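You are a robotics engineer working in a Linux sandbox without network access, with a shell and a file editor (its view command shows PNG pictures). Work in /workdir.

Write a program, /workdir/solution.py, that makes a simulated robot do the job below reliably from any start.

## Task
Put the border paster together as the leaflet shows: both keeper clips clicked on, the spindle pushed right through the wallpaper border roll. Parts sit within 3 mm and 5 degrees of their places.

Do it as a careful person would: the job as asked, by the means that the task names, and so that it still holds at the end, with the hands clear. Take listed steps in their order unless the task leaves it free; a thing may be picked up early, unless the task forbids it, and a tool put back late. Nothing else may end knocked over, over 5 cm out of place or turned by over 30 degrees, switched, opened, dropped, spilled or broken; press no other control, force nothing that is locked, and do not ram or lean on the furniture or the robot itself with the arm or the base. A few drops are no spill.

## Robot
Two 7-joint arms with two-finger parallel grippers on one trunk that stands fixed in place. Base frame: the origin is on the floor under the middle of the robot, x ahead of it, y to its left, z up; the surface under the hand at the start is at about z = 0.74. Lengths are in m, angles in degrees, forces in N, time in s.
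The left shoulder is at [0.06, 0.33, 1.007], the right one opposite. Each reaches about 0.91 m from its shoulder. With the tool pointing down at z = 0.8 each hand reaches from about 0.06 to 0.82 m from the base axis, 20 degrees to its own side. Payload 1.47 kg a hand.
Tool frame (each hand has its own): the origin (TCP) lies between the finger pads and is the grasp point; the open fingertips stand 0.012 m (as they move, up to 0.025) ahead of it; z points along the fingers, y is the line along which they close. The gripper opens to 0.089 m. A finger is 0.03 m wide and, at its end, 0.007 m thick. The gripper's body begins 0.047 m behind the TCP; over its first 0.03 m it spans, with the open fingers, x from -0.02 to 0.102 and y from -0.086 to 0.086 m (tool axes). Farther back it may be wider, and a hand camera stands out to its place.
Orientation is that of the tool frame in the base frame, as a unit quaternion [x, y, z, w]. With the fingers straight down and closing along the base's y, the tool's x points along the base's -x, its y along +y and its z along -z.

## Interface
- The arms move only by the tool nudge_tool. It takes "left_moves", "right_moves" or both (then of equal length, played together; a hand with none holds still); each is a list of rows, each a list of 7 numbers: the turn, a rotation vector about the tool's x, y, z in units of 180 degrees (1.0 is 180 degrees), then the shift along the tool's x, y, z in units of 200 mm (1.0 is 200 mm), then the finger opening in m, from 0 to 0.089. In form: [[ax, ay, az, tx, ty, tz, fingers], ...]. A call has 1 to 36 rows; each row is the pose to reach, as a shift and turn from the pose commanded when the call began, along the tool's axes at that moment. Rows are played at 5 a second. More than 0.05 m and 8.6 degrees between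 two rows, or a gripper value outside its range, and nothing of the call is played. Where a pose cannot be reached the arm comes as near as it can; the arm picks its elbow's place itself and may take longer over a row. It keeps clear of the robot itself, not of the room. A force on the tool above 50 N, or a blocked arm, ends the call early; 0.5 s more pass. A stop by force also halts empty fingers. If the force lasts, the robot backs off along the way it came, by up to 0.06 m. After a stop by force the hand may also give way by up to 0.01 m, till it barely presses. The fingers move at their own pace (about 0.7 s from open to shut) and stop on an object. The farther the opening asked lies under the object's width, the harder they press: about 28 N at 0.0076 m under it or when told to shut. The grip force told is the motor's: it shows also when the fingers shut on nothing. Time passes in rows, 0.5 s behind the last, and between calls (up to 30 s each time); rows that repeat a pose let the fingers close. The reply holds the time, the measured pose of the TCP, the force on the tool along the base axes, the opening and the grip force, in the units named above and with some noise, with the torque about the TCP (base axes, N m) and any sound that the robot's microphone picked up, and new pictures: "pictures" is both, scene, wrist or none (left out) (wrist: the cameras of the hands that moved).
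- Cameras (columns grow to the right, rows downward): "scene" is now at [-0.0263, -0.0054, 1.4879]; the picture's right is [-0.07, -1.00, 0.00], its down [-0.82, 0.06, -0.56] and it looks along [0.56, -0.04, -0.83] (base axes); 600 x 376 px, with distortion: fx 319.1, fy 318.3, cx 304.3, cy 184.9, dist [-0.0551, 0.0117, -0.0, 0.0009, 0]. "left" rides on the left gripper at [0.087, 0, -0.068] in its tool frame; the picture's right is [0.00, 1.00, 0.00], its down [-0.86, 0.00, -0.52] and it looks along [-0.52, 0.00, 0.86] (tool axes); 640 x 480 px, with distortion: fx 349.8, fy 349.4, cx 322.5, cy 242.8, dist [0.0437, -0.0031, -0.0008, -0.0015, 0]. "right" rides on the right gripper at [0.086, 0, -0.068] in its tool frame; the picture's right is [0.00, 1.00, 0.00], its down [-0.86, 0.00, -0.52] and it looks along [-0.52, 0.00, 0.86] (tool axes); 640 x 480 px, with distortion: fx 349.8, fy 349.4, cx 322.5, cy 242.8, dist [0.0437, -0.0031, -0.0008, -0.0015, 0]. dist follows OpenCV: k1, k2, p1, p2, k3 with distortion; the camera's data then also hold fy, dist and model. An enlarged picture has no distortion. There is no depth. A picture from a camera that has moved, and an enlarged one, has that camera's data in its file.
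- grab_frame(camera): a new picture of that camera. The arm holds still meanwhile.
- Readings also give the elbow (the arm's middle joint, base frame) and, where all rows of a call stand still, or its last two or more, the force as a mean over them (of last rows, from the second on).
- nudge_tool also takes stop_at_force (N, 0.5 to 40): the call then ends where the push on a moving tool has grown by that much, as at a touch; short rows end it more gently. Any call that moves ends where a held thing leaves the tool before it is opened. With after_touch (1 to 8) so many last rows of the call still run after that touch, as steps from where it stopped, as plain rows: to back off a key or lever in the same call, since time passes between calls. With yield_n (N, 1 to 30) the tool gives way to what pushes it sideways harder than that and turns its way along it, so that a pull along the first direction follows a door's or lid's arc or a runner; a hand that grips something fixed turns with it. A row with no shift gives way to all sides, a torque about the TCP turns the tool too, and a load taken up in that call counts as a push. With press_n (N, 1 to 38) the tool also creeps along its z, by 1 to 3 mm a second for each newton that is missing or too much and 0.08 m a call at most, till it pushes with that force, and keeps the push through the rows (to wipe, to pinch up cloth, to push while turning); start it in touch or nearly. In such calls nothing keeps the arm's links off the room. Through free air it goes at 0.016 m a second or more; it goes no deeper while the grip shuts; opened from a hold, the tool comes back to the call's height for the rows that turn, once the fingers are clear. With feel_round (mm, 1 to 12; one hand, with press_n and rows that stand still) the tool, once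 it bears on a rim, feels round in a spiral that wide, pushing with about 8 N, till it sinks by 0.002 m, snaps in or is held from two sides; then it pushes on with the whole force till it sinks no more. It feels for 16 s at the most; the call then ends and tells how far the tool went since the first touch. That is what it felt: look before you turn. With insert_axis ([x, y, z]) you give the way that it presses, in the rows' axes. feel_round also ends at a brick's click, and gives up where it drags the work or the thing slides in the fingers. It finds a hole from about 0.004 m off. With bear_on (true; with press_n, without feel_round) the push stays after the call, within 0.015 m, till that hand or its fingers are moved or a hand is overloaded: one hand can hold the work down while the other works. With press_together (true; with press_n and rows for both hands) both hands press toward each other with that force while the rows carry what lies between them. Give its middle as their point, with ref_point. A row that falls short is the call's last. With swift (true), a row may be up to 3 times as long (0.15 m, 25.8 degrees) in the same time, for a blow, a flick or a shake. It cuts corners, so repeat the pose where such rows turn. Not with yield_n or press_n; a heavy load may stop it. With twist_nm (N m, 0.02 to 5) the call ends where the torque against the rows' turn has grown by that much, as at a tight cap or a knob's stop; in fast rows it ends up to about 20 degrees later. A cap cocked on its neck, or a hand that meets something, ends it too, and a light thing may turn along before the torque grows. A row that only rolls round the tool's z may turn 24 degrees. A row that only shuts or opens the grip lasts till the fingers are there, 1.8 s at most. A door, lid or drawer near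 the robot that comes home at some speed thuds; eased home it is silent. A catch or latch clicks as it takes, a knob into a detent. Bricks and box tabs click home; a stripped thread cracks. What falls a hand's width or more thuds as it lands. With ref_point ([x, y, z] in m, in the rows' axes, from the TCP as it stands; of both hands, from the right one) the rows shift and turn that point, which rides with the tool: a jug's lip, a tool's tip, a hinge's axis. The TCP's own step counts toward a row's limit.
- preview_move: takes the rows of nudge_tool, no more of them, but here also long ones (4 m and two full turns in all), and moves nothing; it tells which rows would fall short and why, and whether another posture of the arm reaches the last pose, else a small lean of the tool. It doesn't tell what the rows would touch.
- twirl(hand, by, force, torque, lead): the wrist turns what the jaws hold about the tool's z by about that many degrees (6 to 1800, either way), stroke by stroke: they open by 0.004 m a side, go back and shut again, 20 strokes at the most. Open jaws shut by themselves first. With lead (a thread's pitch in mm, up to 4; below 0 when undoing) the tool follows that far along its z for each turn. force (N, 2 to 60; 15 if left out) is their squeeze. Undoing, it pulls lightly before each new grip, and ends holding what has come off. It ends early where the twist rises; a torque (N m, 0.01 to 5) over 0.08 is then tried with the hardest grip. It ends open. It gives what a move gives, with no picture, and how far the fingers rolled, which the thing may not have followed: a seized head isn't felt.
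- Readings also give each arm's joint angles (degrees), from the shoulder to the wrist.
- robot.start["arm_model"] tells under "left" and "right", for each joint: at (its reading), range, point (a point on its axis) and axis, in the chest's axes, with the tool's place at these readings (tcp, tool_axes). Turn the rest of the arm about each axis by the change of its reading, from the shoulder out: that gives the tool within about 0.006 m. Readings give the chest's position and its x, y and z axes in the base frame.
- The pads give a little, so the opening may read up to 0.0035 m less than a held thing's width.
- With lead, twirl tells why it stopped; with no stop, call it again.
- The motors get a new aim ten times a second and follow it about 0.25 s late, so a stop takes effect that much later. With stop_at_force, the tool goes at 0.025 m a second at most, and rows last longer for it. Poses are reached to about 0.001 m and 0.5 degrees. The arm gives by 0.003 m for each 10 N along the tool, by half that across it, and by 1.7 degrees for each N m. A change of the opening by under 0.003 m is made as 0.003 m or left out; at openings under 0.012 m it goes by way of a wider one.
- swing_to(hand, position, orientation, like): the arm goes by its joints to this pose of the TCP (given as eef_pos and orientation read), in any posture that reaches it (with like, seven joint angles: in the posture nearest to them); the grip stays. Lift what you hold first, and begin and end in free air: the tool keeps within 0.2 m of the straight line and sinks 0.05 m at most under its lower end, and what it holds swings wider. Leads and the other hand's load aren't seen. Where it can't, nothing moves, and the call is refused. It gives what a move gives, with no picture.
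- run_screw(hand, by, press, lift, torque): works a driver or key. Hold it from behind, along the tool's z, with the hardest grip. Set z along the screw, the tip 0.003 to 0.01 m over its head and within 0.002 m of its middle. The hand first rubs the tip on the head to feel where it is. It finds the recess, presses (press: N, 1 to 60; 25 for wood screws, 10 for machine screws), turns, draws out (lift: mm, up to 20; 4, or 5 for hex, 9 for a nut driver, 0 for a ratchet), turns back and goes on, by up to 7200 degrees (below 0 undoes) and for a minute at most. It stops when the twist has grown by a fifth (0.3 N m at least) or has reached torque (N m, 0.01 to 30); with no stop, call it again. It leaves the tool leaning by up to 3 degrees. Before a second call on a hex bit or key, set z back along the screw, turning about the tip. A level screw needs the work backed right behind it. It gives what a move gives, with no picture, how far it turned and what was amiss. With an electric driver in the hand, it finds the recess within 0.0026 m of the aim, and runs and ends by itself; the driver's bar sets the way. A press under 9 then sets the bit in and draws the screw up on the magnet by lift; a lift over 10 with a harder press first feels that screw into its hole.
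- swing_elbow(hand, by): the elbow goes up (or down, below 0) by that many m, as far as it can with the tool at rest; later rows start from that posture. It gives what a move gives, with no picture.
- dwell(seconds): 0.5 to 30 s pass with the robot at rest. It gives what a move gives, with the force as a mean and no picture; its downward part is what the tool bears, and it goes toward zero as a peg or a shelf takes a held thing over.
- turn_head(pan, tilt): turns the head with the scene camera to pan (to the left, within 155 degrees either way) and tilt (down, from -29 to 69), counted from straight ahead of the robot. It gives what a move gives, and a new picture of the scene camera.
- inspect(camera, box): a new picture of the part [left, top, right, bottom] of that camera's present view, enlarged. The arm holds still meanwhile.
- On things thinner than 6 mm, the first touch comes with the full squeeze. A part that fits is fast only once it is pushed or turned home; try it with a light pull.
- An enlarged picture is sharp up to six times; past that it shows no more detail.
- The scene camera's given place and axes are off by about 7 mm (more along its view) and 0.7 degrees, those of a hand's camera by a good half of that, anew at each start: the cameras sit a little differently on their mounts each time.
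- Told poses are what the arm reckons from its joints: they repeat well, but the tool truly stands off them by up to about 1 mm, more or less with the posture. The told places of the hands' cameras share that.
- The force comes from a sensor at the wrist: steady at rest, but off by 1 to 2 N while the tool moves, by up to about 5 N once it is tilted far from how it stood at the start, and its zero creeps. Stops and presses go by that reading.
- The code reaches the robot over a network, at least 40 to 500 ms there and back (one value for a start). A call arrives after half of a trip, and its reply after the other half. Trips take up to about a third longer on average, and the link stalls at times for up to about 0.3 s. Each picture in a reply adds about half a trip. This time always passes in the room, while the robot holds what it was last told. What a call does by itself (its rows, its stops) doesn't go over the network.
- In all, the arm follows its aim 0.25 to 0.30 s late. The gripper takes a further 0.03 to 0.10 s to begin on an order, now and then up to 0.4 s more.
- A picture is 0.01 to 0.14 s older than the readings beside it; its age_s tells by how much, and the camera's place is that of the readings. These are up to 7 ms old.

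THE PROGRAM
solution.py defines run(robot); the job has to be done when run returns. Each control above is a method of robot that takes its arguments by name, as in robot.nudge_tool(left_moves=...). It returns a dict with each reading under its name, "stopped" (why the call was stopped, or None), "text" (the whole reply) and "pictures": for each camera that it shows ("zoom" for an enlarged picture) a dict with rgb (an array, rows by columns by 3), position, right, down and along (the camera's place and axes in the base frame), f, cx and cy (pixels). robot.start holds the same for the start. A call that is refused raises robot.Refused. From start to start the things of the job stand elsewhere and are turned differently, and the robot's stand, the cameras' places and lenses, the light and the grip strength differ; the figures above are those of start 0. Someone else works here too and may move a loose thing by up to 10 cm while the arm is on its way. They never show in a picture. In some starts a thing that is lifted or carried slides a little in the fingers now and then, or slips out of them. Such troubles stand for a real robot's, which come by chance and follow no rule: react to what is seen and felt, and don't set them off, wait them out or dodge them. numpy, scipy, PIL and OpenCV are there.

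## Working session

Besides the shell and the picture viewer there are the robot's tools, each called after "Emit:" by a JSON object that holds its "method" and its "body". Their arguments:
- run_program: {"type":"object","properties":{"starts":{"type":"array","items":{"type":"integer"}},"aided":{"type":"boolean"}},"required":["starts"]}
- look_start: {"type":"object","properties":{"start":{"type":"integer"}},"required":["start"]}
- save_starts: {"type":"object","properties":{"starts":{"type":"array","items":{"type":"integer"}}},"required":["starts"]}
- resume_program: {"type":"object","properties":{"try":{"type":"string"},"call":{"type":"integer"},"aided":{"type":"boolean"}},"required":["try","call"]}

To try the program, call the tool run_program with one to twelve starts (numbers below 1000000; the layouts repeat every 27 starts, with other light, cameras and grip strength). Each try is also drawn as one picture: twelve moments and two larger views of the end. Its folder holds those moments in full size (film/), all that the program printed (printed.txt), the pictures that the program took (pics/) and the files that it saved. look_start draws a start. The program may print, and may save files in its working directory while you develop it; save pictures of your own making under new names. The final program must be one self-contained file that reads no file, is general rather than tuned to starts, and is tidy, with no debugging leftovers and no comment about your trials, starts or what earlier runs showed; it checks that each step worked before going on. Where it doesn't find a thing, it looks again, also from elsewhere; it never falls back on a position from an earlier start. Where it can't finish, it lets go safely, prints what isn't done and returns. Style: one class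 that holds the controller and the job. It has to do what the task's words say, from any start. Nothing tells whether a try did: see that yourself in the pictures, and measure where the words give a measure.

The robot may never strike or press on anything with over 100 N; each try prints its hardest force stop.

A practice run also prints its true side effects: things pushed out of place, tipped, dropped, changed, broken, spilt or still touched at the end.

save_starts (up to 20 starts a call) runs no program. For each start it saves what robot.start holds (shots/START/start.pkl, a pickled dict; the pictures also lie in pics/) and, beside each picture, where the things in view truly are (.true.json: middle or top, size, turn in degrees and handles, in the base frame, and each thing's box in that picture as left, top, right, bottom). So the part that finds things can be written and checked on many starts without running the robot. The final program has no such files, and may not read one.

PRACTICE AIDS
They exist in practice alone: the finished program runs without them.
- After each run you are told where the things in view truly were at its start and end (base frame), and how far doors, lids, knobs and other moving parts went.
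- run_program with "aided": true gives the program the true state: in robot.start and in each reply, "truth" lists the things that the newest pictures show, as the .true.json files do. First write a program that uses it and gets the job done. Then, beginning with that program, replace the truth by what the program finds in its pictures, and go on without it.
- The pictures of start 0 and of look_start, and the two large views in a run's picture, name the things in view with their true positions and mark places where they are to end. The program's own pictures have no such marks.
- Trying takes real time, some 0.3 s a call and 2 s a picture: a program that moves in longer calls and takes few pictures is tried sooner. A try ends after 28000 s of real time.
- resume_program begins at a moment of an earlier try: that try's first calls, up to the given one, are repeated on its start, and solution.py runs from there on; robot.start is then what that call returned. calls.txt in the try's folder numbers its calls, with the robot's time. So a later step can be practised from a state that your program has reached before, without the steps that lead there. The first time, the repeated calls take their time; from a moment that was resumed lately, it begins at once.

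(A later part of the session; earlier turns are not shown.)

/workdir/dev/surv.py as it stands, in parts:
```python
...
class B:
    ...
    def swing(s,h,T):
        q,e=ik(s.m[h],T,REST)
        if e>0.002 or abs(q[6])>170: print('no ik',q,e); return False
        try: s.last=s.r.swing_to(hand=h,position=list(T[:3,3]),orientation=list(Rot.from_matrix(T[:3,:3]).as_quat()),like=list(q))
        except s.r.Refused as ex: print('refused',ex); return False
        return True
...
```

View /workdir/tmp/a.png

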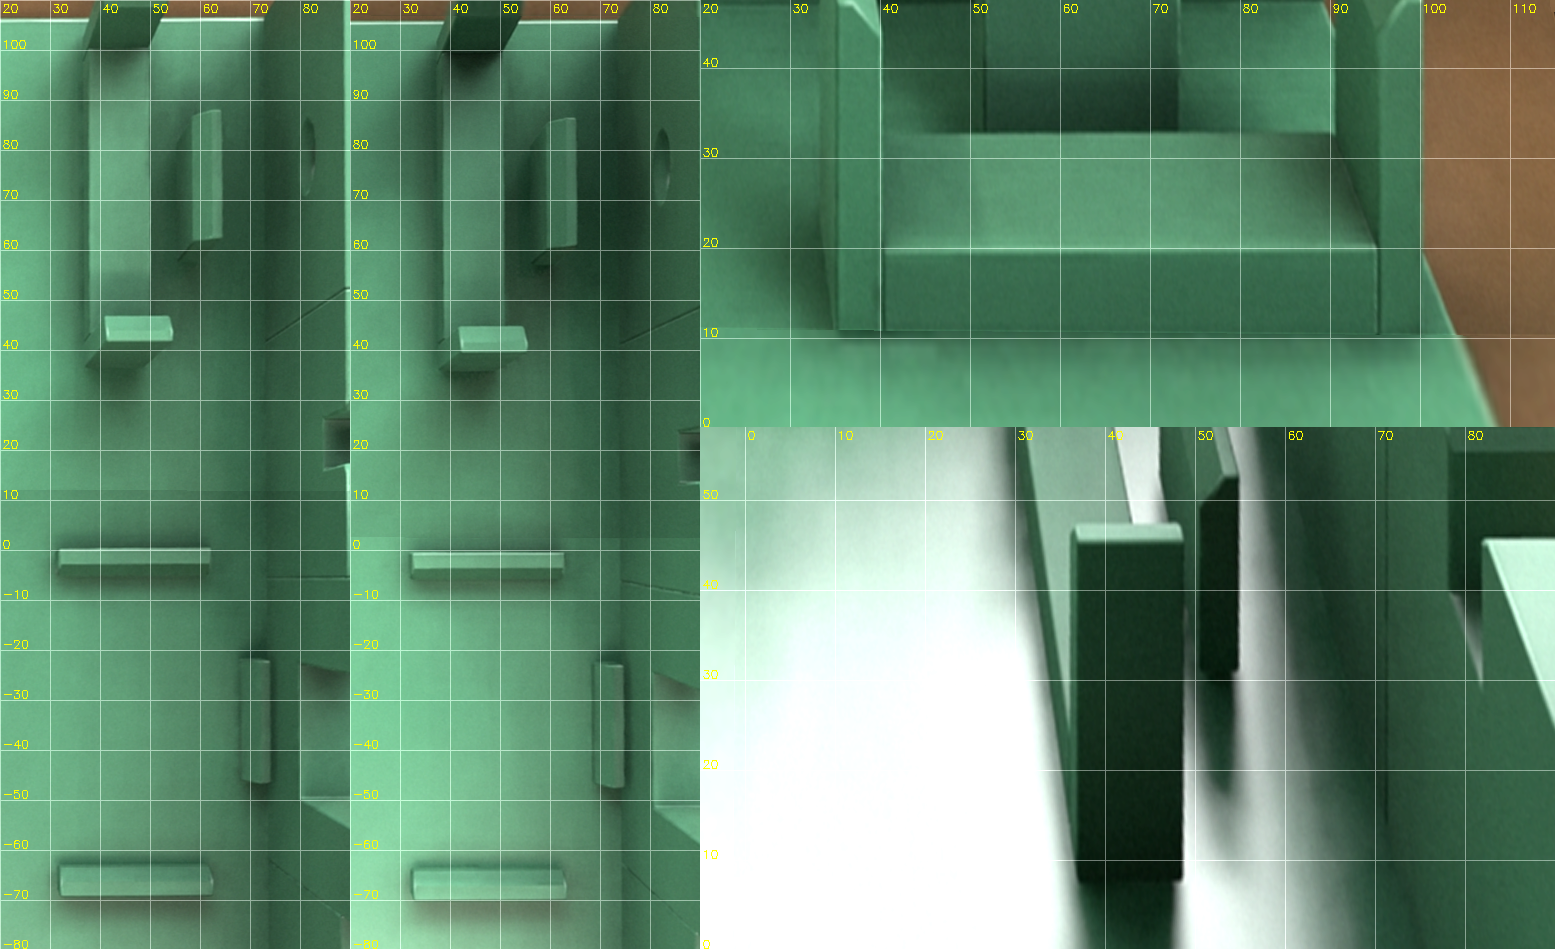

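View /workdir/tmp/b.png

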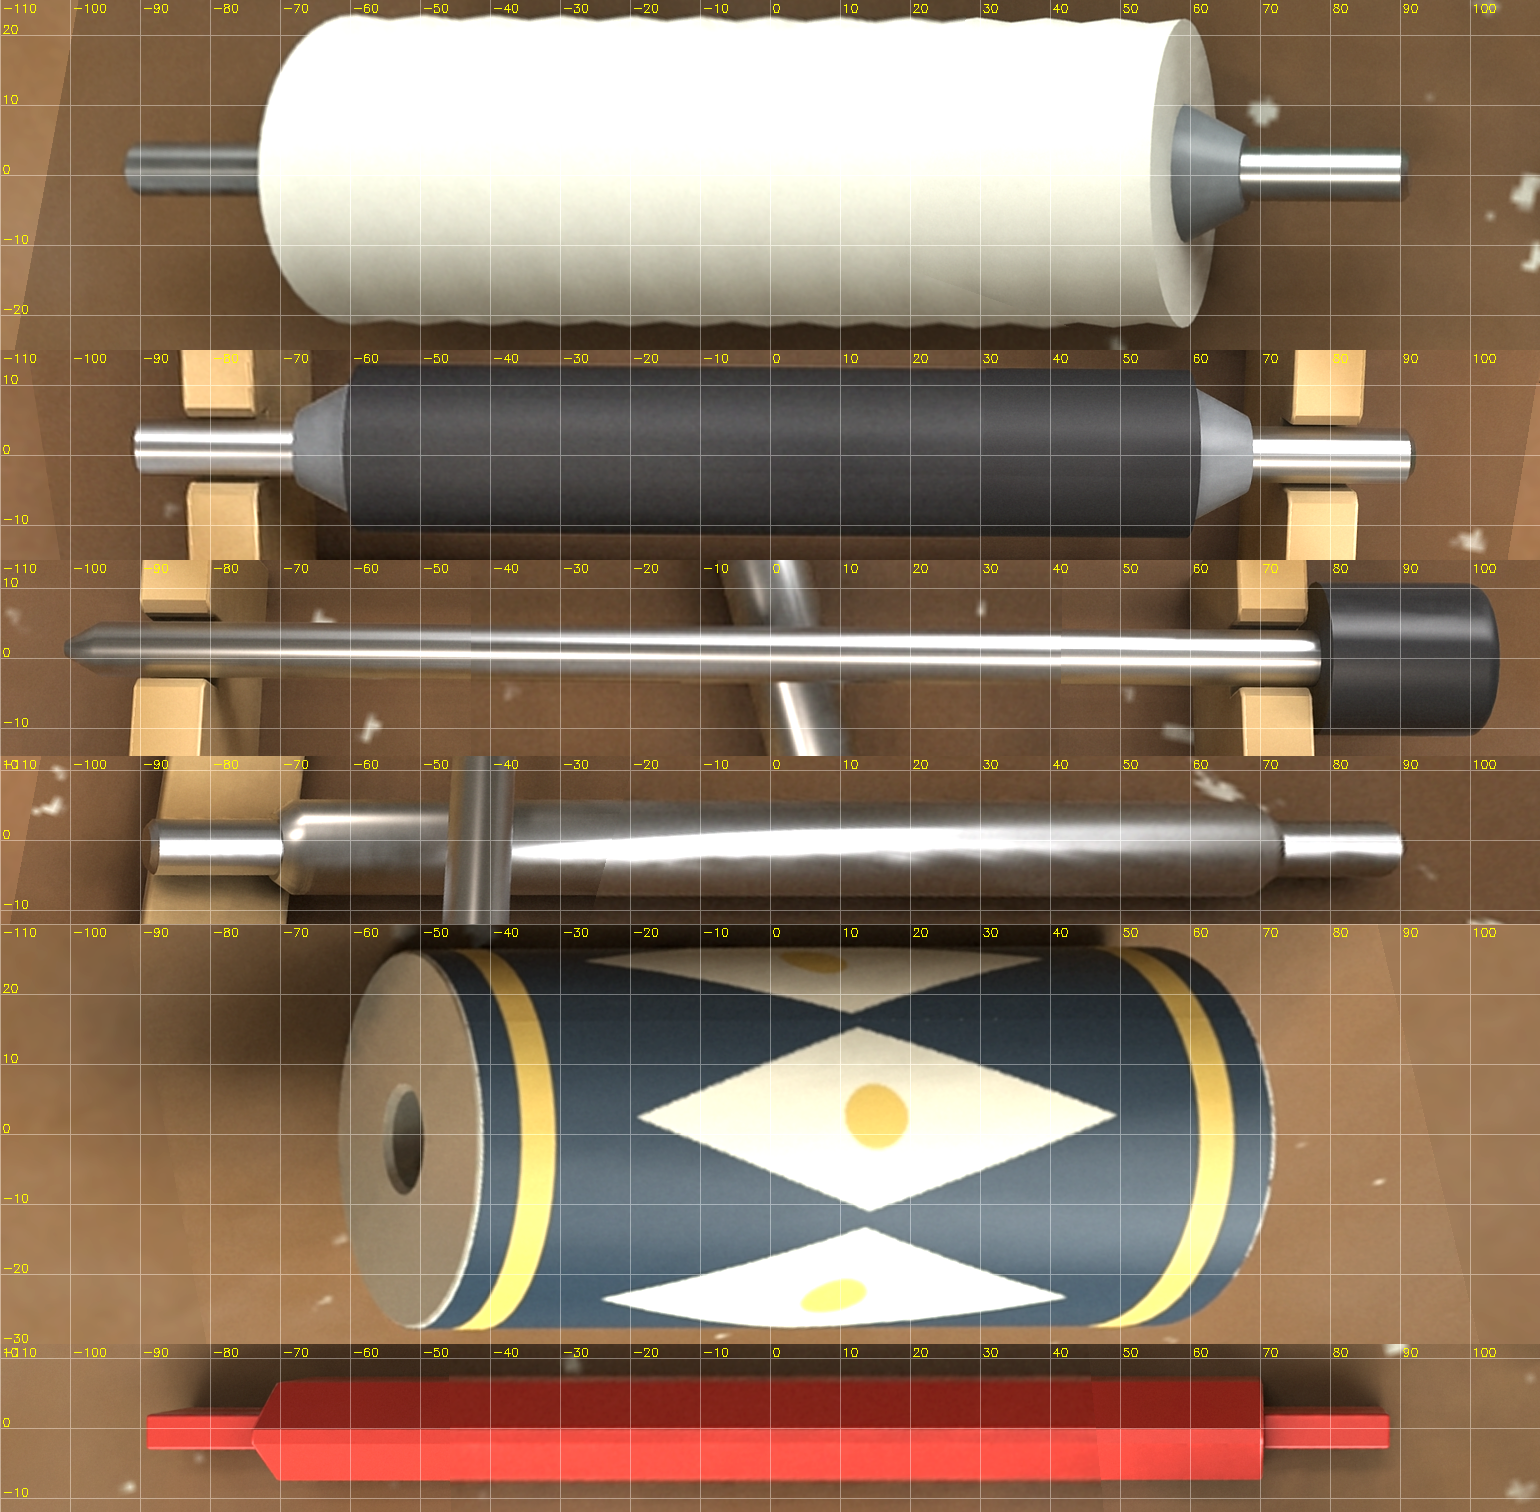

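```bash
cd /workdir; cat > dev/p1_geom.py <<'E'
"""Assembles the border paster as its leaflet shows.

Every part is a small solid model. Parts are found by colour and measured by
fitting the model's edges to pictures of the hand cameras. Just above its place
a carried part and the frame are measured in the same picture, and the part is
then lowered under force watch.

Poses are 4x4 matrices in metres; the models are written down in millimetres.
"""
import itertools
from types import SimpleNamespace

import cv2
import numpy as np
from scipy.optimize import least_squares
from scipy.spatial import ConvexHull
from scipy.spatial.transform import Rotation

MM = 0.001
DEG = np.pi / 180
HANDS = ("left", "right")


# ---------------------------------------------------------------- poses

def shift(x=0.0, y=0.0, z=0.0):
    pose = np.eye(4)
    pose[:3, 3] = x, y, z
    return pose


def twist(vector):
    """The pose of a rotation vector followed by a shift (six numbers)."""
    pose = shift(*vector[3:])
    pose[:3, :3] = cv2.Rodrigues(np.array(vector[:3], float))[0]
    return pose


def untwist(pose):
    return np.r_[Rotation.from_matrix(pose[:3, :3]).as_rotvec(), pose[:3, 3]]


def turn(axis, degrees):
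    return twist(np.eye(6)["xyz".index(axis)] * degrees * DEG)


def inverse(pose):
    return np.linalg.inv(pose)


def apply(pose, points):
    return np.asarray(points) @ pose[:3, :3].T + pose[:3, 3]


def unit(vectors):
    return vectors / (np.linalg.norm(vectors, axis=-1, keepdims=True) + 1e-12)


def heading(vector):
    return np.arctan2(vector[1], vector[0]) / DEG


def angle(first, second):
    return np.arccos(np.clip(unit(first) @ unit(second), -1, 1)) / DEG


def at(pose, point):
    """The pose's axes, set at another point."""
    moved = pose.copy()
    moved[:3, 3] = point
    return moved


# ---------------------------------------------------------------- solid models

def box(xs, ys, zs):
    return np.array(list(itertools.product(xs, ys, zs)), float)


def bar(xs, profile):
    """A convex (y, z) profile drawn out along x."""
    return np.array([(x, y, z) for x in xs for y, z in profile], float)


def mirrored(solids, axis, middle=0.0):
    copies = [solid.copy() for solid in solids]
    for solid in copies:
        solid[:, axis] = 2 * middle - solid[:, axis]
    return solids + copies


def lathe(profile, rings=(), pose=np.eye(4)):
    """A turned piece: (x, radius) steps, and (x, radius) rings that show as edges."""
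    return SimpleNamespace(profile=np.array(profile) * MM, rings=np.array(rings).reshape(-1, 2) * MM, pose=pose)


def both_ends(half):
    return [(-x, r) for x, r in half[::-1]] + list(half)


def circle(x, radius, count):
    phase = np.arange(count) * 2 * np.pi / count
    return np.c_[np.full(count, x), radius * np.cos(phase), radius * np.sin(phase)]


def along(start, end, step):
    count = max(1, int(np.linalg.norm(end - start) / step))
    return start + np.outer((np.arange(count) + 0.5) / count, end - start)


def depth_in(shape, points):
    """How far each point lies inside the model (below zero: outside)."""
    heights = points @ shape.planes[:, :3].T + shape.planes[:, 3]
    return -np.maximum.reduceat(heights, shape.firsts, axis=1).min(axis=1)


def sharp_edges(hull, step):
    """Yields points on the hull's edges with their direction and the two faces' normals."""
    for face, neighbours in enumerate(hull.neighbors):
        for other in neighbours[neighbours > face]:
            first, second = hull.equations[face, :3], hull.equations[other, :3]
            if first @ second < 0.94:
                start, end = hull.points[np.intersect1d(hull.simplices[face], hull.simplices[other])]
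                for point in along(start, end, step):
                    yield point, unit(end - start), first, second


def skin_points(hull, step):
    points = []
    for a, b, c in hull.points[hull.simplices]:
        count = int(max(np.linalg.norm(b - a), np.linalg.norm(c - a), np.linalg.norm(c - b)) / step) + 1
        u, v = np.mgrid[:count + 1, :count + 1].reshape(2, -1) / count
        points.append((a + np.outer(u, b - a) + np.outer(v, c - a))[u + v <= 1.0001])
    return np.vstack(points)


def model(blocks=(), lathes=(), step=2.0):
    """A union of convex blocks and turned pieces, with what sight and planning need of it."""
    step *= MM
    hulls = [ConvexHull(block * MM) for block in blocks]
    edges = [edge for hull in hulls for edge in sharp_edges(hull, step)]
    for piece in lathes:
        for (x0, r0), (x1, r1) in zip(piece.profile, piece.profile[1:]):
            if x1 > x0:
                hulls.append(ConvexHull(apply(piece.pose, np.vstack([circle(x0, r0, 16), circle(x1, r1, 16)]))))
    planes = [np.unique(hull.equations.round(7), axis=0) for hull in hulls]
    shape = SimpleNamespace(solids=[hull.points for hull in hulls], planes=np.vstack(planes), lathes=lathes, step=step,
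                            firsts=np.cumsum([0] + [len(rows) for rows in planes[:-1]]))
    points, ways = [], []
    if edges:
        point, way, first, second = map(np.array, zip(*edges))
        free = np.ones(len(point), bool)
        for a, b in ((first, second), (second, first)):
            on_face = unit(a * np.sum(a * b, axis=1, keepdims=True) - b)
            free &= depth_in(shape, point + (0.1 * a + 0.2 * on_face) * MM) < 0
        points.append(point[free])
        ways.append(way[free])
    for piece in lathes:
        for x, radius in piece.rings:
            ring = circle(x, radius, max(12, int(2 * np.pi * radius / step)))
            points.append(apply(piece.pose, ring))
            ways.append(unit(np.cross([1, 0, 0], ring)) @ piece.pose[:3, :3].T)
    shape.edge_points, shape.edge_ways = np.vstack(points), np.vstack(ways)
    skin = np.vstack([skin_points(hull, 2 * MM if step < 4 * MM else step) for hull in hulls])
    shape.skin = skin[np.unique((skin / (3 * MM)).round(), axis=0, return_index=True)[1]]
    shape.corners = np.vstack(shape.solids)
    shape.radius = np.linalg.norm(shape.corners, axis=1).max()
    return shape


E
cat > dev/p2_models.py <<'E'
# The frame's axes: x across to the spindle knob's side, y to the back, z up from the table.
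WALL_X, TOWER_Y, WIPER_Y, ROD_Y, ROLL_Y = 78.0, -34.5, -82.5, 16.5, 68.5
FLOOR_Z, SLOT_Z, POST_Z, WIPER_Z, ROD_Z, HOLE_Z = 6.0, 34.0, 92.0, 44.0, 55.0, 44.5
REST_NOTCHES = (-95.0, -25.0, 35.0, 95.0)
REST_AXLE_Z = 32.0


def upright(xs, front, back, foot, top, bevel_front=0.0, bevel_back=0.0):
    return bar(xs, [(front, foot), (back, foot), (back, top - bevel_back), (back - bevel_back, top),
                    (front + bevel_front, top), (front, top - bevel_front)])


def frame_model():
    xs, low, high = (72, 84), 64, 70.5
    side = [upright(xs, -105, WIPER_Y - 3, 0, low, 0, 1.5),
            upright(xs, WIPER_Y - 3, WIPER_Y + 3, 0, WIPER_Z),
            upright(xs, WIPER_Y + 3, TOWER_Y - 28, 0, low, 1.5),
            upright(xs, TOWER_Y - 28, TOWER_Y - 12.5, 0, POST_Z, 0, 1.5),
            upright(xs, TOWER_Y - 12.5, TOWER_Y + 12.5, 0, SLOT_Z),
            upright(xs, TOWER_Y + 12.5, TOWER_Y + 28, 0, POST_Z, 1.5),
            upright(xs, TOWER_Y + 28, ROD_Y - 4.5, 0, high, 0, 1.5),
            upright(xs, ROD_Y - 4.5, ROD_Y + 4.5, 0, ROD_Z),
            upright(xs, ROD_Y + 4.5, 105, 0, high, 1.5),
            box((36, 48), (ROLL_Y - 27, ROLL_Y + 27), (FLOOR_Z, 17.5)),
            box((54, 58), (ROLL_Y - 12, ROLL_Y + 12), (FLOOR_Z, 33)),
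            box((66.5, 71.5), (TOWER_Y - 12, TOWER_Y + 12), (FLOOR_Z, 12))]
    side += mirrored([upright((36, 48), ROLL_Y + 27, ROLL_Y + 32, FLOOR_Z, 46, 3)], 1, ROLL_Y)
    side += mirrored([upright((30, 60), TOWER_Y + 28.5, TOWER_Y + 33.5, FLOOR_Z, 12, 2.5)], 1, TOWER_Y)
    pins = [lathe([(0, 2.5), (9.5, 2.5), (11, 1.5)], [(11, 1.5)], shift(x * MM, y * MM, POST_Z * MM) @ turn("y", -90))
            for x in (-WALL_X, WALL_X) for y in (TOWER_Y - 20.5, TOWER_Y + 20.5)]
    return model(mirrored(side, 0) + [box((-72, 72), (-105, 105), (0, FLOOR_Z))], pins, 3.0)


def block_model(height, notch):
    top, foot, seat = height / 2, -height / 2, height / 2 - notch
    half = [upright((-6.5, 6.5), 4.5, 12, foot, top, 1.2)] + mirrored([upright((6.5, 9.5), 4.5, 16, foot, top, 1.2)], 0)
    return model(mirrored(half, 1) + [box((-9.5, 9.5), (-4.5, 4.5), (foot, seat))], step=1.0)


def trough_model():
    outline = [(65.5, 25.5), (63, 28)]
    zs = (-16.5, 16.5)
    long_wall = np.array([(s * x, y, z) for s in (-1, 1) for x, y in outline for z in zs])
    return model(mirrored([long_wall], 1) + mirrored([box((63, 65.5), (-25.5, 25.5), zs)], 0)
                 + [box((-63, 63), (-25.5, 25.5), (-16.5, -14))])


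def roller_model(radius):
    half = [(60, radius), (60, 9.5), (68, 5), (68, 4), (90.3, 4), (91, 3.3)]
    return model(lathes=[lathe(both_ends(half), both_ends([(60, radius), (68, 5), (91, 3.3)]))])


def rest_model():
    ends = [-115] + [y + side for y in REST_NOTCHES for side in (-4.5, 4.5)] + [115]
    rail = [box((73, 83), ys, (0, 28 if index % 2 else 36)) for index, ys in enumerate(zip(ends, ends[1:]))]
    return model(mirrored(rail, 0) + mirrored([box((-73, 73), (56, 74), (0, 8))], 1), step=3.0)


def make_models():
    holes = [lathe([], [(x, 3.0) for x in (-6, 6)], shift(y=y * MM) @ turn("y", -90)) for y in (-20.5, 20.5)]
    blade = [(-7, -10), (7, -10), (7, 3), (1, 10), (-1, 10), (-7, 3)]
    roll_rings = both_ends([(41, 26.5), (46, 26.5), (53, 26.5), (53, 8)])
    rod = both_ends([(68.5, 7), (71, 4.5), (71, 4), (88.3, 4), (89, 3.3)])
    spindle = [(-101, 1.5), (-96, 4), (79, 4), (79, 11), (100, 11), (101, 10)]
    return {"frame": frame_model(),
            "trough": trough_model(),
            "white block": block_model(24, 14),
            "blue block": block_model(34, 14),
            "paste roller": roller_model(21.8),
            "press roller": roller_model(12),
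            "clip": model([box((-9, 9), (-28, 28), (-6, 6))], holes, 1.0),
            "wiper": model([bar((-70.5, 70.5), blade)] + mirrored([box((70.5, 89), (-2.5, 2.5), (-10, 3))], 0)),
            "rod": model(lathes=[lathe(rod, both_ends([(71, 4.5), (89, 3.3)]))]),
            "roll": model(lathes=[lathe([(-53, 26.5), (53, 26.5)], roll_rings)]),
            "spindle": model(lathes=[lathe(spindle, [(-101, 1.5), (79, 11), (101, 10)])]),
            "rest": rest_model(),
            "pot": model(lathes=[lathe([(-15, 20), (15, 20)], [(-15, 20), (15, 20)], turn("y", -90))]),
            "leaflet": model([apply(turn("x", -30), box((-212, 212), (0, 3), (0, 305)))], step=6.0)}


E
cat > dev/p3_vision.py <<'E'
# ---------------------------------------------------------------- pictures

def make_view(picture, pose):
    """A picture without distortion, and the pose of its camera."""
    lens = np.array([[picture["f"], 0, picture["cx"]], [0, picture.get("fy", picture["f"]), picture["cy"]], [0, 0, 1]])
    rgb = np.ascontiguousarray(picture["rgb"])
    if "dist" in picture:
        rgb = cv2.undistort(rgb, lens, np.array(picture["dist"], float))
    return SimpleNamespace(rgb=rgb, lens=lens, pose=pose, screens=[], layers={})


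def told_pose(picture):
    pose = shift(*picture["position"])
    pose[:3, :3] = Rotation.from_matrix(np.array([picture[key] for key in ("right", "down", "along")]).T).as_matrix()
    return pose


def project(view, points):
    """Pixels and depths of points."""
    local = (np.atleast_2d(points) - view.pose[:3, 3]) @ view.pose[:3, :3]
    depth = np.maximum(local[:, 2], 5 * MM)
    return local[:, :2] / depth[:, None] * view.lens.diagonal()[:2] + view.lens[:2, 2], depth


def rays(view, pixels):
    flat = (np.atleast_2d(pixels) - view.lens[:2, 2]) / view.lens.diagonal()[:2]
    return unit(np.c_[flat, np.ones(len(flat))]) @ view.pose[:3, :3].T


def on_level(view, pixels, height):
    ray = rays(view, pixels)
    return view.pose[:3, 3] + ray * (height - view.pose[2, 3]) / np.minimum(ray[:, 2:], -0.05)


def in_picture(view, pixels, border):
    return np.all((pixels > border) & (pixels < np.array(view.rgb.shape[1::-1]) - 1 - border), axis=1)


def hidden(eye, points, shape, pose, margin=-0.15 * MM):
    """Which of the points the model hides from the eye."""
    local = inverse(pose)
    points, eye = apply(local, points), apply(local, eye)
    sight = unit(eye - points)
    near = np.linalg.norm(np.cross(sight, points), axis=1) < shape.radius + 5 * MM
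    result = np.zeros(len(points), bool)
    if near.any():
        planes = shape.planes.astype(np.float32)
        height = points[near].astype(np.float32) @ planes[:, :3].T + planes[:, 3] - np.float32(margin)
        rate = (eye - points[near]).astype(np.float32) @ planes[:, :3].T
        rate[np.abs(rate) < 1e-9] = 1e-9
        crossing = -height / rate
        enter = np.maximum.reduceat(np.where(rate < 0, crossing, 0), shape.firsts, axis=1)
        leave = np.minimum.reduceat(np.where(rate > 0, crossing, 1), shape.firsts, axis=1)
        result[near] = (np.maximum(enter, 0) < np.minimum(leave, 1)).any(axis=1)
    return result


def seen_edges(view, shape, pose, screens=()):
    """Points on the edges and outlines that the view should show, and their directions."""
    eye = view.pose[:3, 3]
    points, ways = [shape.edge_points], [shape.edge_ways]
    for piece in shape.lathes:
        local = apply(inverse(pose @ piece.pose), eye)
        for (x0, r0), (x1, r1) in zip(piece.profile, piece.profile[1:]):
            if x1 - x0 < 3 * MM:
                continue
            cosine = (r0 + (r1 - r0) / (x1 - x0) * (local[0] - x0)) / np.hypot(*local[1:])
            for side in (-1, 1) if abs(cosine) < 1 else ():
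                phase = np.arctan2(local[2], local[1]) + side * np.arccos(cosine)
                ends = apply(piece.pose, [(x, r * np.cos(phase), r * np.sin(phase)) for x, r in ((x0, r0), (x1, r1))])
                points.append(along(*ends, shape.step))
                ways.append(np.tile(unit(ends[1] - ends[0]), (len(points[-1]), 1)))
    points, ways = apply(pose, np.vstack(points)), np.vstack(ways) @ pose[:3, :3].T
    keep = in_picture(view, project(view, points)[0], 5)
    keep &= np.linalg.norm(np.cross(unit(points - eye), ways), axis=1) > 0.2
    keep[keep] = ~hidden(eye, points[keep], shape, pose)
    for other, other_pose in list(screens) + view.screens:
        keep[keep] = ~hidden(eye, points[keep], other, other_pose, 0.3 * MM)
    return points[keep], ways[keep]


def softened(view, blur):
    """The picture as lightness and two colour channels, blurred."""
    if blur not in view.layers:
        lab = cv2.cvtColor(view.rgb.astype(np.float32) / 255, cv2.COLOR_RGB2Lab)
        view.layers[blur] = cv2.GaussianBlur(lab * np.float32([1, 1.3, 1.3]), (0, 0), blur)
    return view.layers[blur]


def edge_matches(view, points, ways, reach):
    """Looks across each edge for the nearest clear step in the picture."""
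    pixels, depth = project(view, points)
    tangent = unit(project(view, points + ways * 0.1 * MM)[0] - pixels)
    normal = tangent[:, ::-1] * [1, -1]
    size = np.median(depth) / view.lens[0, 0]
    span = max(2.5, reach / size)
    stride = 2 ** max(0, int(np.ceil(np.log2(span / 7))))
    offsets = np.arange(-int(span / stride) - 2, int(span / stride) + 3) * stride
    image = softened(view, 0.6 * stride)
    profile = 0
    for aside in (-1.5, 0, 1.5):
        spots = pixels[:, None] + normal[:, None] * offsets[:, None] + tangent[:, None] * aside * stride
        profile = profile + cv2.remap(image, spots.astype(np.float32), None, cv2.INTER_LINEAR,
                                      borderMode=cv2.BORDER_REPLICATE) / 3
    slope = np.linalg.norm(profile[:, 2:] - profile[:, :-2], axis=2)
    before, middle, after = slope[:, :-2], slope[:, 1:-1], slope[:, 2:]
    place = offsets[2:-2] + stride * np.clip(0.5 * (before - after) / np.minimum(before - 2 * middle + after, -1e-6), -1, 1)
    merit = np.where((middle >= before) & (middle >= after), middle ** 2 / (middle ** 2 + 36), 0)
    best = np.argmax(merit * np.exp(-(place / span) ** 2), axis=1)
    rows = np.arange(len(points))
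    found = pixels + normal * place[rows, best, None]
    # The edge found lies in a plane through the eye; a point's miss is its distance from that plane.
    across = unit(np.cross(rays(view, found), rays(view, found + tangent)))
    return SimpleNamespace(points=points, across=across, eye=np.tile(view.pose[:3, 3], (len(points), 1)),
                           weight=merit[rows, best], noise=np.full(len(points), np.hypot(0.12 * MM, 0.35 * size)))


def gather_matches(views, shape, pose, reach, screens=()):
    matches = []
    for view in views:
        points, ways = seen_edges(view, shape, pose, screens)
        if len(points):
            matches.append(edge_matches(view, points, ways, reach))
    if not matches:
        return None
    return SimpleNamespace(**{key: np.concatenate([getattr(match, key) for match in matches])
                              for key in vars(matches[0])})


def fit_edges(views, shape, pose, spread, reach, screens=(), axes=None, start=None):
    """Fits a model's pose to pictures.

    spread tells how far the pose may be off: turns about and shifts along axes
    (those of the base, at the model, if none are given). The result's share is
    the part of the model's visible edges that the pictures bear out.
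    """
    axes = shift(*pose[:3, 3]) if axes is None else axes
    body = inverse(axes) @ pose
    change = np.zeros(6) if start is None else untwist(inverse(axes) @ start @ inverse(body))
    prior = 1 / np.asarray(spread, float) ** 2
    reaches = [reach * 0.6 ** step for step in range(9) if reach * 0.6 ** step > 0.6 * MM] + [0.6 * MM] * 2
    for reach in reaches:
        pose = axes @ twist(change) @ body
        match = gather_matches(views, shape, pose, reach, screens)
        if match is None or len(match.points) < 10:
            return SimpleNamespace(pose=pose, share=0.0, count=0, doubt=np.asarray(spread))
        points = apply(inverse(axes @ twist(change)), match.points)
        across, eye = match.across @ axes[:3, :3], apply(inverse(axes), match.eye)
        for width in (0.8, 0.6, 0.4, 0.3):
            moved = apply(twist(change), points)
            miss = np.sum((moved - eye) * across, axis=1)
            scale = np.maximum(match.noise * 1.5, reach * width)
            # Neighbouring points err together, so each counts for a fraction only.
            weight = 0.1 * match.weight / (1 + (miss / scale) ** 2) ** 2 / scale ** 2
            slopes = np.c_[np.cross(moved - change[3:], across), across]
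            normal = slopes.T @ (slopes * weight[:, None]) + np.diag(prior)
            change = change - np.linalg.solve(normal, slopes.T @ (weight * miss) + prior * change)
    share = np.mean((np.abs(miss) < 2.5 * match.noise) & (match.weight > 0.15))
    return SimpleNamespace(pose=axes @ twist(change) @ body, share=share, count=len(miss),
                           doubt=np.sqrt(np.linalg.inv(normal).diagonal()))


E
cat > dev/lib.py <<'E'
import pickle,time,sys,json
exec(''.join(open(f'/workdir/dev/{n}.py').read() for n in ('p1_geom','p2_models','p3_vision')))
np.set_printoptions(precision=2,suppress=True,linewidth=200)
def overlay(view,items,fx=1,flip=True,screens=()):
    im=cv2.resize(view.rgb[:,:,::-1],None,fx=fx,fy=fx,interpolation=cv2.INTER_CUBIC)
    for k,(sh,T) in enumerate(items):
        P,_=seen_edges(view,sh,T,[o for j,o in enumerate(items) if j!=k]+list(screens))
        if len(P):
            for u,v in (project(view,P)[0]+0.5)*fx-0.5: cv2.circle(im,(int(u*16),int(v*16)),13,(255,0,255),-1,cv2.LINE_AA,4)
    return np.ascontiguousarray(im[::-1,::-1]) if flip else im
def grid(ims,cols,out,fx=1.0):
    ims=list(ims)
    while len(ims)%cols: ims.append(ims[0]*0)
    g=np.vstack([np.hstack(ims[i:i+cols]) for i in range(0,len(ims),cols)])
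    if fx!=1: g=cv2.resize(g,None,fx=fx,fy=fx,interpolation=cv2.INTER_CUBIC if fx>1 else cv2.INTER_AREA)
    cv2.imwrite(out,g)
def fmt(T):
    e=Rotation.from_matrix(T[:3,:3]).as_euler('ZYX',degrees=True); return f"p {T[:3,3]*1000} ypr {e}"
E
cat > dev/t5.py <<'E'
exec(open('dev/lib.py').read())
t=time.time(); M=make_models(); print(time.time()-t,{k:(len(m.edge_points),len(m.skin),len(m.planes)) for k,m in M.items()})
V=pickle.load(open('tmp/v67.pkl','rb'))
W=[make_view(v,v['Tc']) for v in V]
T0=shift(0.4783,-0.029,0.74)@turn('z',-90)
S=[2*DEG]*3+[3*MM]*3
for i,v in enumerate(V[:52]):
    if v['tag'].startswith('frame'):
        t=time.time(); f=fit_edges([W[i]],M['frame'],T0,S,3*MM); print(i,v['tag'],v['hand'],fmt(f.pose),round(f.share,2),f.count,round(time.time()-t,2))
ids=[i for i,v in enumerate(V[:40]) if 'dist' not in v]
f=fit_edges([W[i] for i in ids],M['frame'],T0,S,2*MM); print(fmt(f.pose),f.share)
grid([overlay(W[i],[(M['frame'],f.pose)]) for i in (4,5,36,37)],2,'tmp/a.png')
E
python3 dev/t5.py
```

```text
1.145545244216919 {'frame': (1842, 17584, 362), 'trough': (600, 4350, 30), 'white block': (532, 472, 48), 'blue block': (612, 670, 48), 'paste roller': (190, 2822, 126), 'press roller': (128, 1638, 126), 'clip': (416, 410, 6), 'wiper': (574, 1156, 20), 'rod': (52, 896, 126), 'roll': (548, 3074, 18), 'spindle': (77, 833, 72), 'rest': (1232, 7184, 120), 'pot': (124, 756, 18), 'leaflet': (484, 14920, 6)}
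0 frame 0 50 right p [479.16 -30.25 741.45] ypr [-89.74  -0.05   0.  ] 0.75 1226 0.23
1 frameZ 0 50 right p [479.24 -30.05 741.52] ypr [-89.72  -0.02   0.03] 0.78 1208 0.08
6 frame 0 88 right p [479.36 -30.25 741.33] ypr [-89.72  -0.14   0.24] 0.72 1275 0.08
7 frameZ 0 88 right p [479.35 -30.06 740.97] ypr [-89.72  -0.07   0.28] 0.75 1236 0.07
12 frame -45 50 right p [479.19 -30.57 741.01] ypr [-89.67  -0.1    0.15] 0.7 1292 0.07
13 frameZ -45 50 right p [479.22 -30.5  741.24] ypr [-89.62  -0.07   0.12] 0.7 1283 0.13
14 frame -90 50 right p [479.17 -30.42 741.16] ypr [-89.6   -0.09   0.12] 0.72 1199 0.07
15 frameZ -90 50 right p [478.88 -30.07 741.49] ypr [-89.66   0.03  -0.09] 0.68 1191 0.07
20 frame 180 50 right p [479.24 -30.47 741.07] ypr [-89.61  -0.07   0.12] 0.72 1192 0.07
21 frameZ 180 50 right p [478.95 -30.23 741.62] ypr [-89.66   0.04  -0.12] 0.68 1187 0.07
26 frame 180 88 right p [479.16 -30.24 741.12] ypr [-89.73  -0.02   0.24] 0.73 1279 0.07
27 frameZ 180 88 right p [478.98 -30.41 740.95] ypr [-89.72  -0.05   0.36] 0.74 1208 0.06
32 frame 135 50 right p [478.78 -30.2  741.37] ypr [-89.89  -0.01   0.08] 0.71 1237 0.07
33 frameZ 135 50 right p [478.58 -30.1  741.29] ypr [-89.92   0.07   0.11] 0.71 1205 0.07
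34 frame 90 50 right p [479.03 -29.78 741.07] ypr [-89.8    0.02   0.17] 0.73 1195 0.08
35 frameZ 90 50 right p [478.86 -29.81 741.14] ypr [-89.83   0.01   0.21] 0.7 1172 0.07
40 frame 0 50 left p [479.12 -30.18 741.5 ] ypr [-89.72  -0.04  -0.02] 0.77 1207 0.07
41 frame 0 88 left p [479.25 -30.23 741.09] ypr [-89.73  -0.1    0.24] 0.76 1278 0.07
42 frame 45 50 left p [479.25 -29.83 740.93] ypr [-89.81   0.09   0.16] 0.75 1281 0.07
43 frame 90 50 left p [479.05 -29.97 741.08] ypr [-89.83  -0.07   0.17] 0.77 1170 0.07
44 frameZ 90 50 left p [478.94 -29.88 741.24] ypr [-89.82  -0.05   0.2 ] 0.73 1152 0.07
49 frame 180 88 left p [479.16 -30.23 740.97] ypr [-89.73  -0.01   0.3 ] 0.75 1274 0.07
50 frame -135 50 left p [478.78 -30.2  741.32] ypr [-89.54  -0.02   0.1 ] 0.77 1230 0.07
51 frame -90 50 left p [478.91 -30.48 741.15] ypr [-89.53  -0.04   0.2 ] 0.77 1183 0.07
p [478.99 -30.04 741.61] ypr [-89.67   0.04   0.01] 0.6361387499312847
```

View /workdir/tmp/a.png

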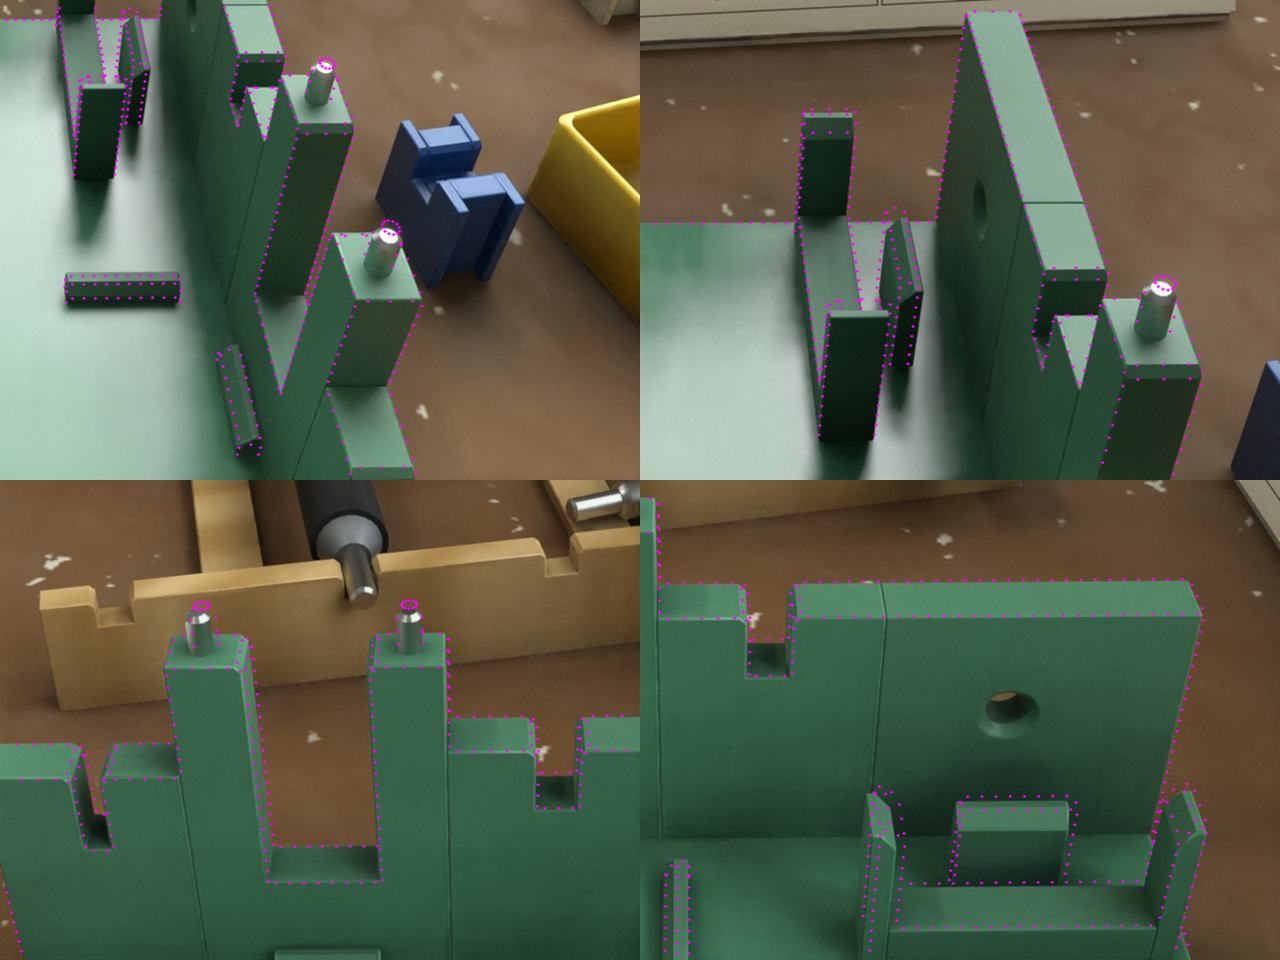

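```bash
cd /workdir; cat > dev/dims.py <<'E'
exec(open('/workdir/dev/lib.py').read())
import copy
def dims(shape,groups,T0,sym=(0,),S=None,reach=2*MM,lock={},rings=False):
    """groups: lists of views that share a camera pose"""
    shape=copy.deepcopy(shape); P0=shape.edge_points.copy(); Wy=shape.edge_ways
    ok=np.abs(Wy).max(1)>0.999; P0=P0[ok]; Wy=Wy[ok]; shape.edge_points=P0.copy(); shape.edge_ways=Wy; shape.lathes=[]
    keys={}; idx=np.full((len(P0),3),-1); sg=np.ones((len(P0),3))
    for i,(p,w) in enumerate(zip(P0,Wy)):
        for a in range(3):
            if abs(w[a])>0.5: continue
            v=round(p[a]*1000,2)
            if a in sym: sg[i,a]=np.sign(v) or 1; v=abs(v)
            idx[i,a]=keys.setdefault(('xyz'[a],v),len(keys))
    n=len(keys); d=np.zeros(n); Ts=[fit_edges(g,shape,T0,S or [0.3*DEG]*3+[1.5*MM]*3,reach).pose for g in groups]
    from scipy.spatial import cKDTree
    tree=cKDTree(P0)
    for r in (2,1.5,1.2,1,0.8,0.6,0.6,0.5,0.5):
        N=n+6*len(groups); H=np.zeros((N,N)); g_=np.zeros(N); cnt=np.zeros(n); allm=[]
        for k,(g,T) in enumerate(zip(groups,Ts)):
            for v in g:
                shape.edge_points=P0; pts,ways=seen_edges(v,shape,T)
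                if len(pts)<5: continue
                ii=tree.query(apply(inverse(T),pts))[1]
                Pl=P0[ii]+np.where(idx[ii]>=0,d[idx[ii]]*sg[ii],0)
                m=edge_matches(v,apply(T,Pl),ways,r*MM)
                miss=np.sum((m.points-m.eye)*m.across,1); al=m.across@T[:3,:3]
                J=np.zeros((len(ii),N))
                for a in range(3):
                    s=idx[ii,a]>=0; J[np.nonzero(s)[0],idx[ii,a][s]]+=al[s,a]*sg[ii,a][s]
                J[:,n+6*k:n+6*k+6]=np.c_[np.cross(Pl,al),al]
                sc=max(0.2,r*0.35)*MM; w=m.weight/(1+(miss/sc)**2)**2/sc**2*0.05
                H+=J.T@(J*w[:,None]); g_+=J.T@(w*miss); cnt+=(np.abs(J[:,:n])>0.3).T@(w*sc**2*20); allm.append(miss)
        pr=np.full(n,1/(1.5*MM)**2); tgt=np.zeros(n)
        for key,val in lock.items(): pr[keys[key]]=1/(0.003*MM)**2; tgt[keys[key]]=(val-key[1])*MM
        H[:n,:n]+=np.diag(pr); g_[:n]+=pr*(d-tgt)
        E=np.array([untwist(inverse(Ts[0])@T) for T in Ts]); E-=E.mean(0); pw=1/np.array([0.07*DEG]*3+[0.25*MM]*3)**2
        G=len(groups); H[n:,n:]+=np.kron(np.eye(G)-1/G,np.diag(pw))+np.eye(6*G)*1e2; g_[n:]+=(E*pw).ravel()
        x=-np.linalg.solve(H,g_); d+=x[:n]; Ts=[T@twist(x[n+6*k:n+6*k+6]) for k,T in enumerate(Ts)]
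    print('median miss',np.median(np.abs(np.concatenate(allm)))*1000, fmt(Ts[0]))
    for a in 'xyz': print(a,' '.join(f"{k[1]:g}>{k[1]+d[i]*1000:.2f}({cnt[i]:.0f})" for k,i in sorted(keys.items()) if k[0]==a and cnt[i]>3))
    return Ts
def grouped(V,W,ids):
    out={}
    for i in ids: out.setdefault(tuple(V[i]['Tc'][:3,3].round(4)),[]).append(W[i])
    return list(out.values())
E
cat > dev/t6.py <<'E'
exec(open('dev/dims.py').read())
M=make_models()
V=pickle.load(open('tmp/v67.pkl','rb'))
W=[make_view(v,v['Tc']) for v in V]
T0=shift(0.479,-0.030,0.741)@turn('z',-89.7)
ids=[i for i,v in enumerate(V[:52]) if 'dist' not in v or i in(40,41,42,49,50,51)]
Ts=dims(M['frame'],grouped(V,W,ids),T0,lock={('y',-105.):-105,('z',6.):6})
for T in Ts: print(fmt(T))
def sel(*n): return [i for i,v in enumerate(V) if v['tag'].split()[0] in n]
P={'trough':([0.508,-0.27,0.7565],106,['trough']),'white block':([0.605,-0.265,0.752],-82,['white']),'blue block':([0.39,-0.359,0.757],50,['blue']),'wiper':([0.312,-0.15,0.75],73,['wiper','wiperA','wiperB']),'clip':([0.45,-0.431,0.746],-107,['clip']),'rest':([0.452,0.257,0.74],-78,['rest','press','spindle','knob','tip','pressA','rodA'])}
for n,(c,y,t) in P.items():
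    print(n); z=round(M[n].corners[:,2].min()*1000,2)
    dims(M[n],grouped(V,W,sel(*t)),shift(*c)@turn('z',y),sym=(0,1) if n!='rest' else (0,),lock={('z',z):z},reach=3*MM)
E
python3 dev/t6.py
```

```text
median miss 0.10937789472210448 p [479.58 -29.96 741.75] ypr [-89.7    0.     0.07]
x 30>29.99(53) 36>36.07(870) 48>47.84(743) 54>54.50(122) 58>58.33(68) 60>59.75(32) 66.5>65.76(22) 71.5>71.10(63) 72>71.99(2375) 76.5>76.52(26) 79.5>79.44(14) 84>83.85(2644)
y -105>-105.00(727) -87>-87.53(14) -85.5>-85.96(154) -79.5>-80.11(163) -78>-78.80(36) -68>-68.98(237) -65.5>-66.14(37) -63>-63.86(135) -62.5>-62.95(303) -56.5>-57.36(12) -53.5>-53.99(7) -48.5>-49.05(40) -47>-47.72(525) -46.5>-47.05(22) -22.5>-23.01(19) -22>-22.62(604) -20.5>-21.29(65) -15.5>-16.24(16) -12.5>-12.87(16) -6.5>-7.15(262) -6>-6.61(88) -3.5>-4.32(264) -1>-1.22(232) 10.5>10.96(34) 12>11.49(250) 21>20.37(195) 22.5>21.64(87) 36.5>34.96(276) 38.5>37.86(19) 41.5>39.73(183) 56.5>55.87(60) 80.5>79.32(45) 95.5>95.74(204) 98.5>98.49(66) 100.5>100.47(300) 105>104.48(949)
z 6>6.00(735) 9.5>10.42(67) 12>13.18(298) 17.5>16.31(470) 33>31.50(49) 34>34.18(132) 43>41.34(23) 44>44.20(12) 46>44.40(198) 55>54.52(27) 62.5>62.78(60) 64>64.29(272) 69>68.84(70) 70.5>70.15(1418) 90.5>90.57(39) 92>92.23(431) 103>101.88(60)
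p [479.58 -29.96 741.75] ypr [-89.7    0.     0.07]
p [479.69 -29.92 741.7 ] ypr [-89.71  -0.01   0.05]
p [479.53 -30.17 741.78] ypr [-89.71  -0.     0.1 ]
p [479.66 -29.9  741.81] ypr [-89.71   0.01   0.08]
p [479.79 -30.13 741.99] ypr [-89.71   0.     0.07]
p [479.29 -30.4  741.74] ypr [-89.71   0.01   0.11]
p [479.42 -30.21 741.8 ] ypr [-89.72   0.01   0.05]
p [479.18 -30.04 741.65] ypr [-89.71   0.01   0.08]
p [479.49 -30.18 741.69] ypr [-89.72  -0.     0.06]
p [479.59 -30.14 741.76] ypr [-89.72  -0.     0.08]
p [479.47 -30.2  741.68] ypr [-89.74  -0.     0.07]
p [479.38 -30.   741.75] ypr [-89.69   0.01   0.08]
p [479.55 -30.17 741.75] ypr [-89.71   0.01   0.09]
p [479.49 -30.1  741.74] ypr [-89.69   0.     0.06]
p [479.4  -30.12 741.69] ypr [-89.7   0.    0.1]
trough
median miss 0.07173652645217632 p [ 507.94 -270.71  756.43] ypr [106.43  -0.01  -0.2 ]
x 63>62.57(93) 65.5>65.18(89)
y 25.5>25.22(257) 28>27.68(332)
z 16.5>16.34(328)
white block
median miss 0.06372613774148403 p [ 605.07 -264.74  752.83] ypr [-82.     0.08  -0.18]
x 6.5>6.43(95) 9.5>9.37(245)
y 4.5>4.40(105) 5.7>5.91(43) 12>11.89(60) 16>15.84(179)
z -12>-12.00(51) -2>-1.81(6) 10.8>10.11(52) 12>11.45(162)
blue block
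median miss 0.06900563687389782 p [ 389.91 -359.7   757.53] ypr [50.18  0.03  0.01]
x 6.5>6.49(113) 9.5>9.28(320)
y 4.5>4.39(111) 5.7>5.72(26) 12>11.89(67) 16>15.85(336)
z -17>-17.00(75) 3>3.02(3) 15.8>14.86(71) 17>16.13(191)
wiper
median miss 0.045658219536640565 p [ 312.2  -150.66  750.93] ypr [73.06  0.02 -0.17]
x 70.5>70.53(32) 89>88.66(48)
y 1>1.05(525) 2.5>2.34(108) 7>7.11(676)
z -10>-10.00(150) 3>1.51(215) 10>9.48(318)
clip
median miss 0.034882947469845604 p [ 450.05 -431.49  746.76] ypr [-106.77   -0.12   -0.1 ]
x 9>8.95(470)
y 23.5>23.84(3) 28>27.81(133)
z -6>-6.00(141) 6>5.45(332)
rest
median miss 0.09125580911678241 p [452.07 256.6  740.67] ypr [-78.47   0.05  -0.01]
x 73>72.98(1488) 83>82.89(1117)
y -115>-114.52(47) -99.5>-99.74(12) -90.5>-90.11(4) -74>-73.81(4) -56>-56.16(11) -29.5>-29.31(46) -20.5>-20.99(25) 30.5>30.31(66) 39.5>39.85(67) 56>55.39(499) 74>74.90(459) 90.5>89.96(54) 99.5>99.43(46) 115>114.81(85)
z 0>0.00(188) 8>5.29(218) 28>27.36(76) 36>35.34(1395)
```

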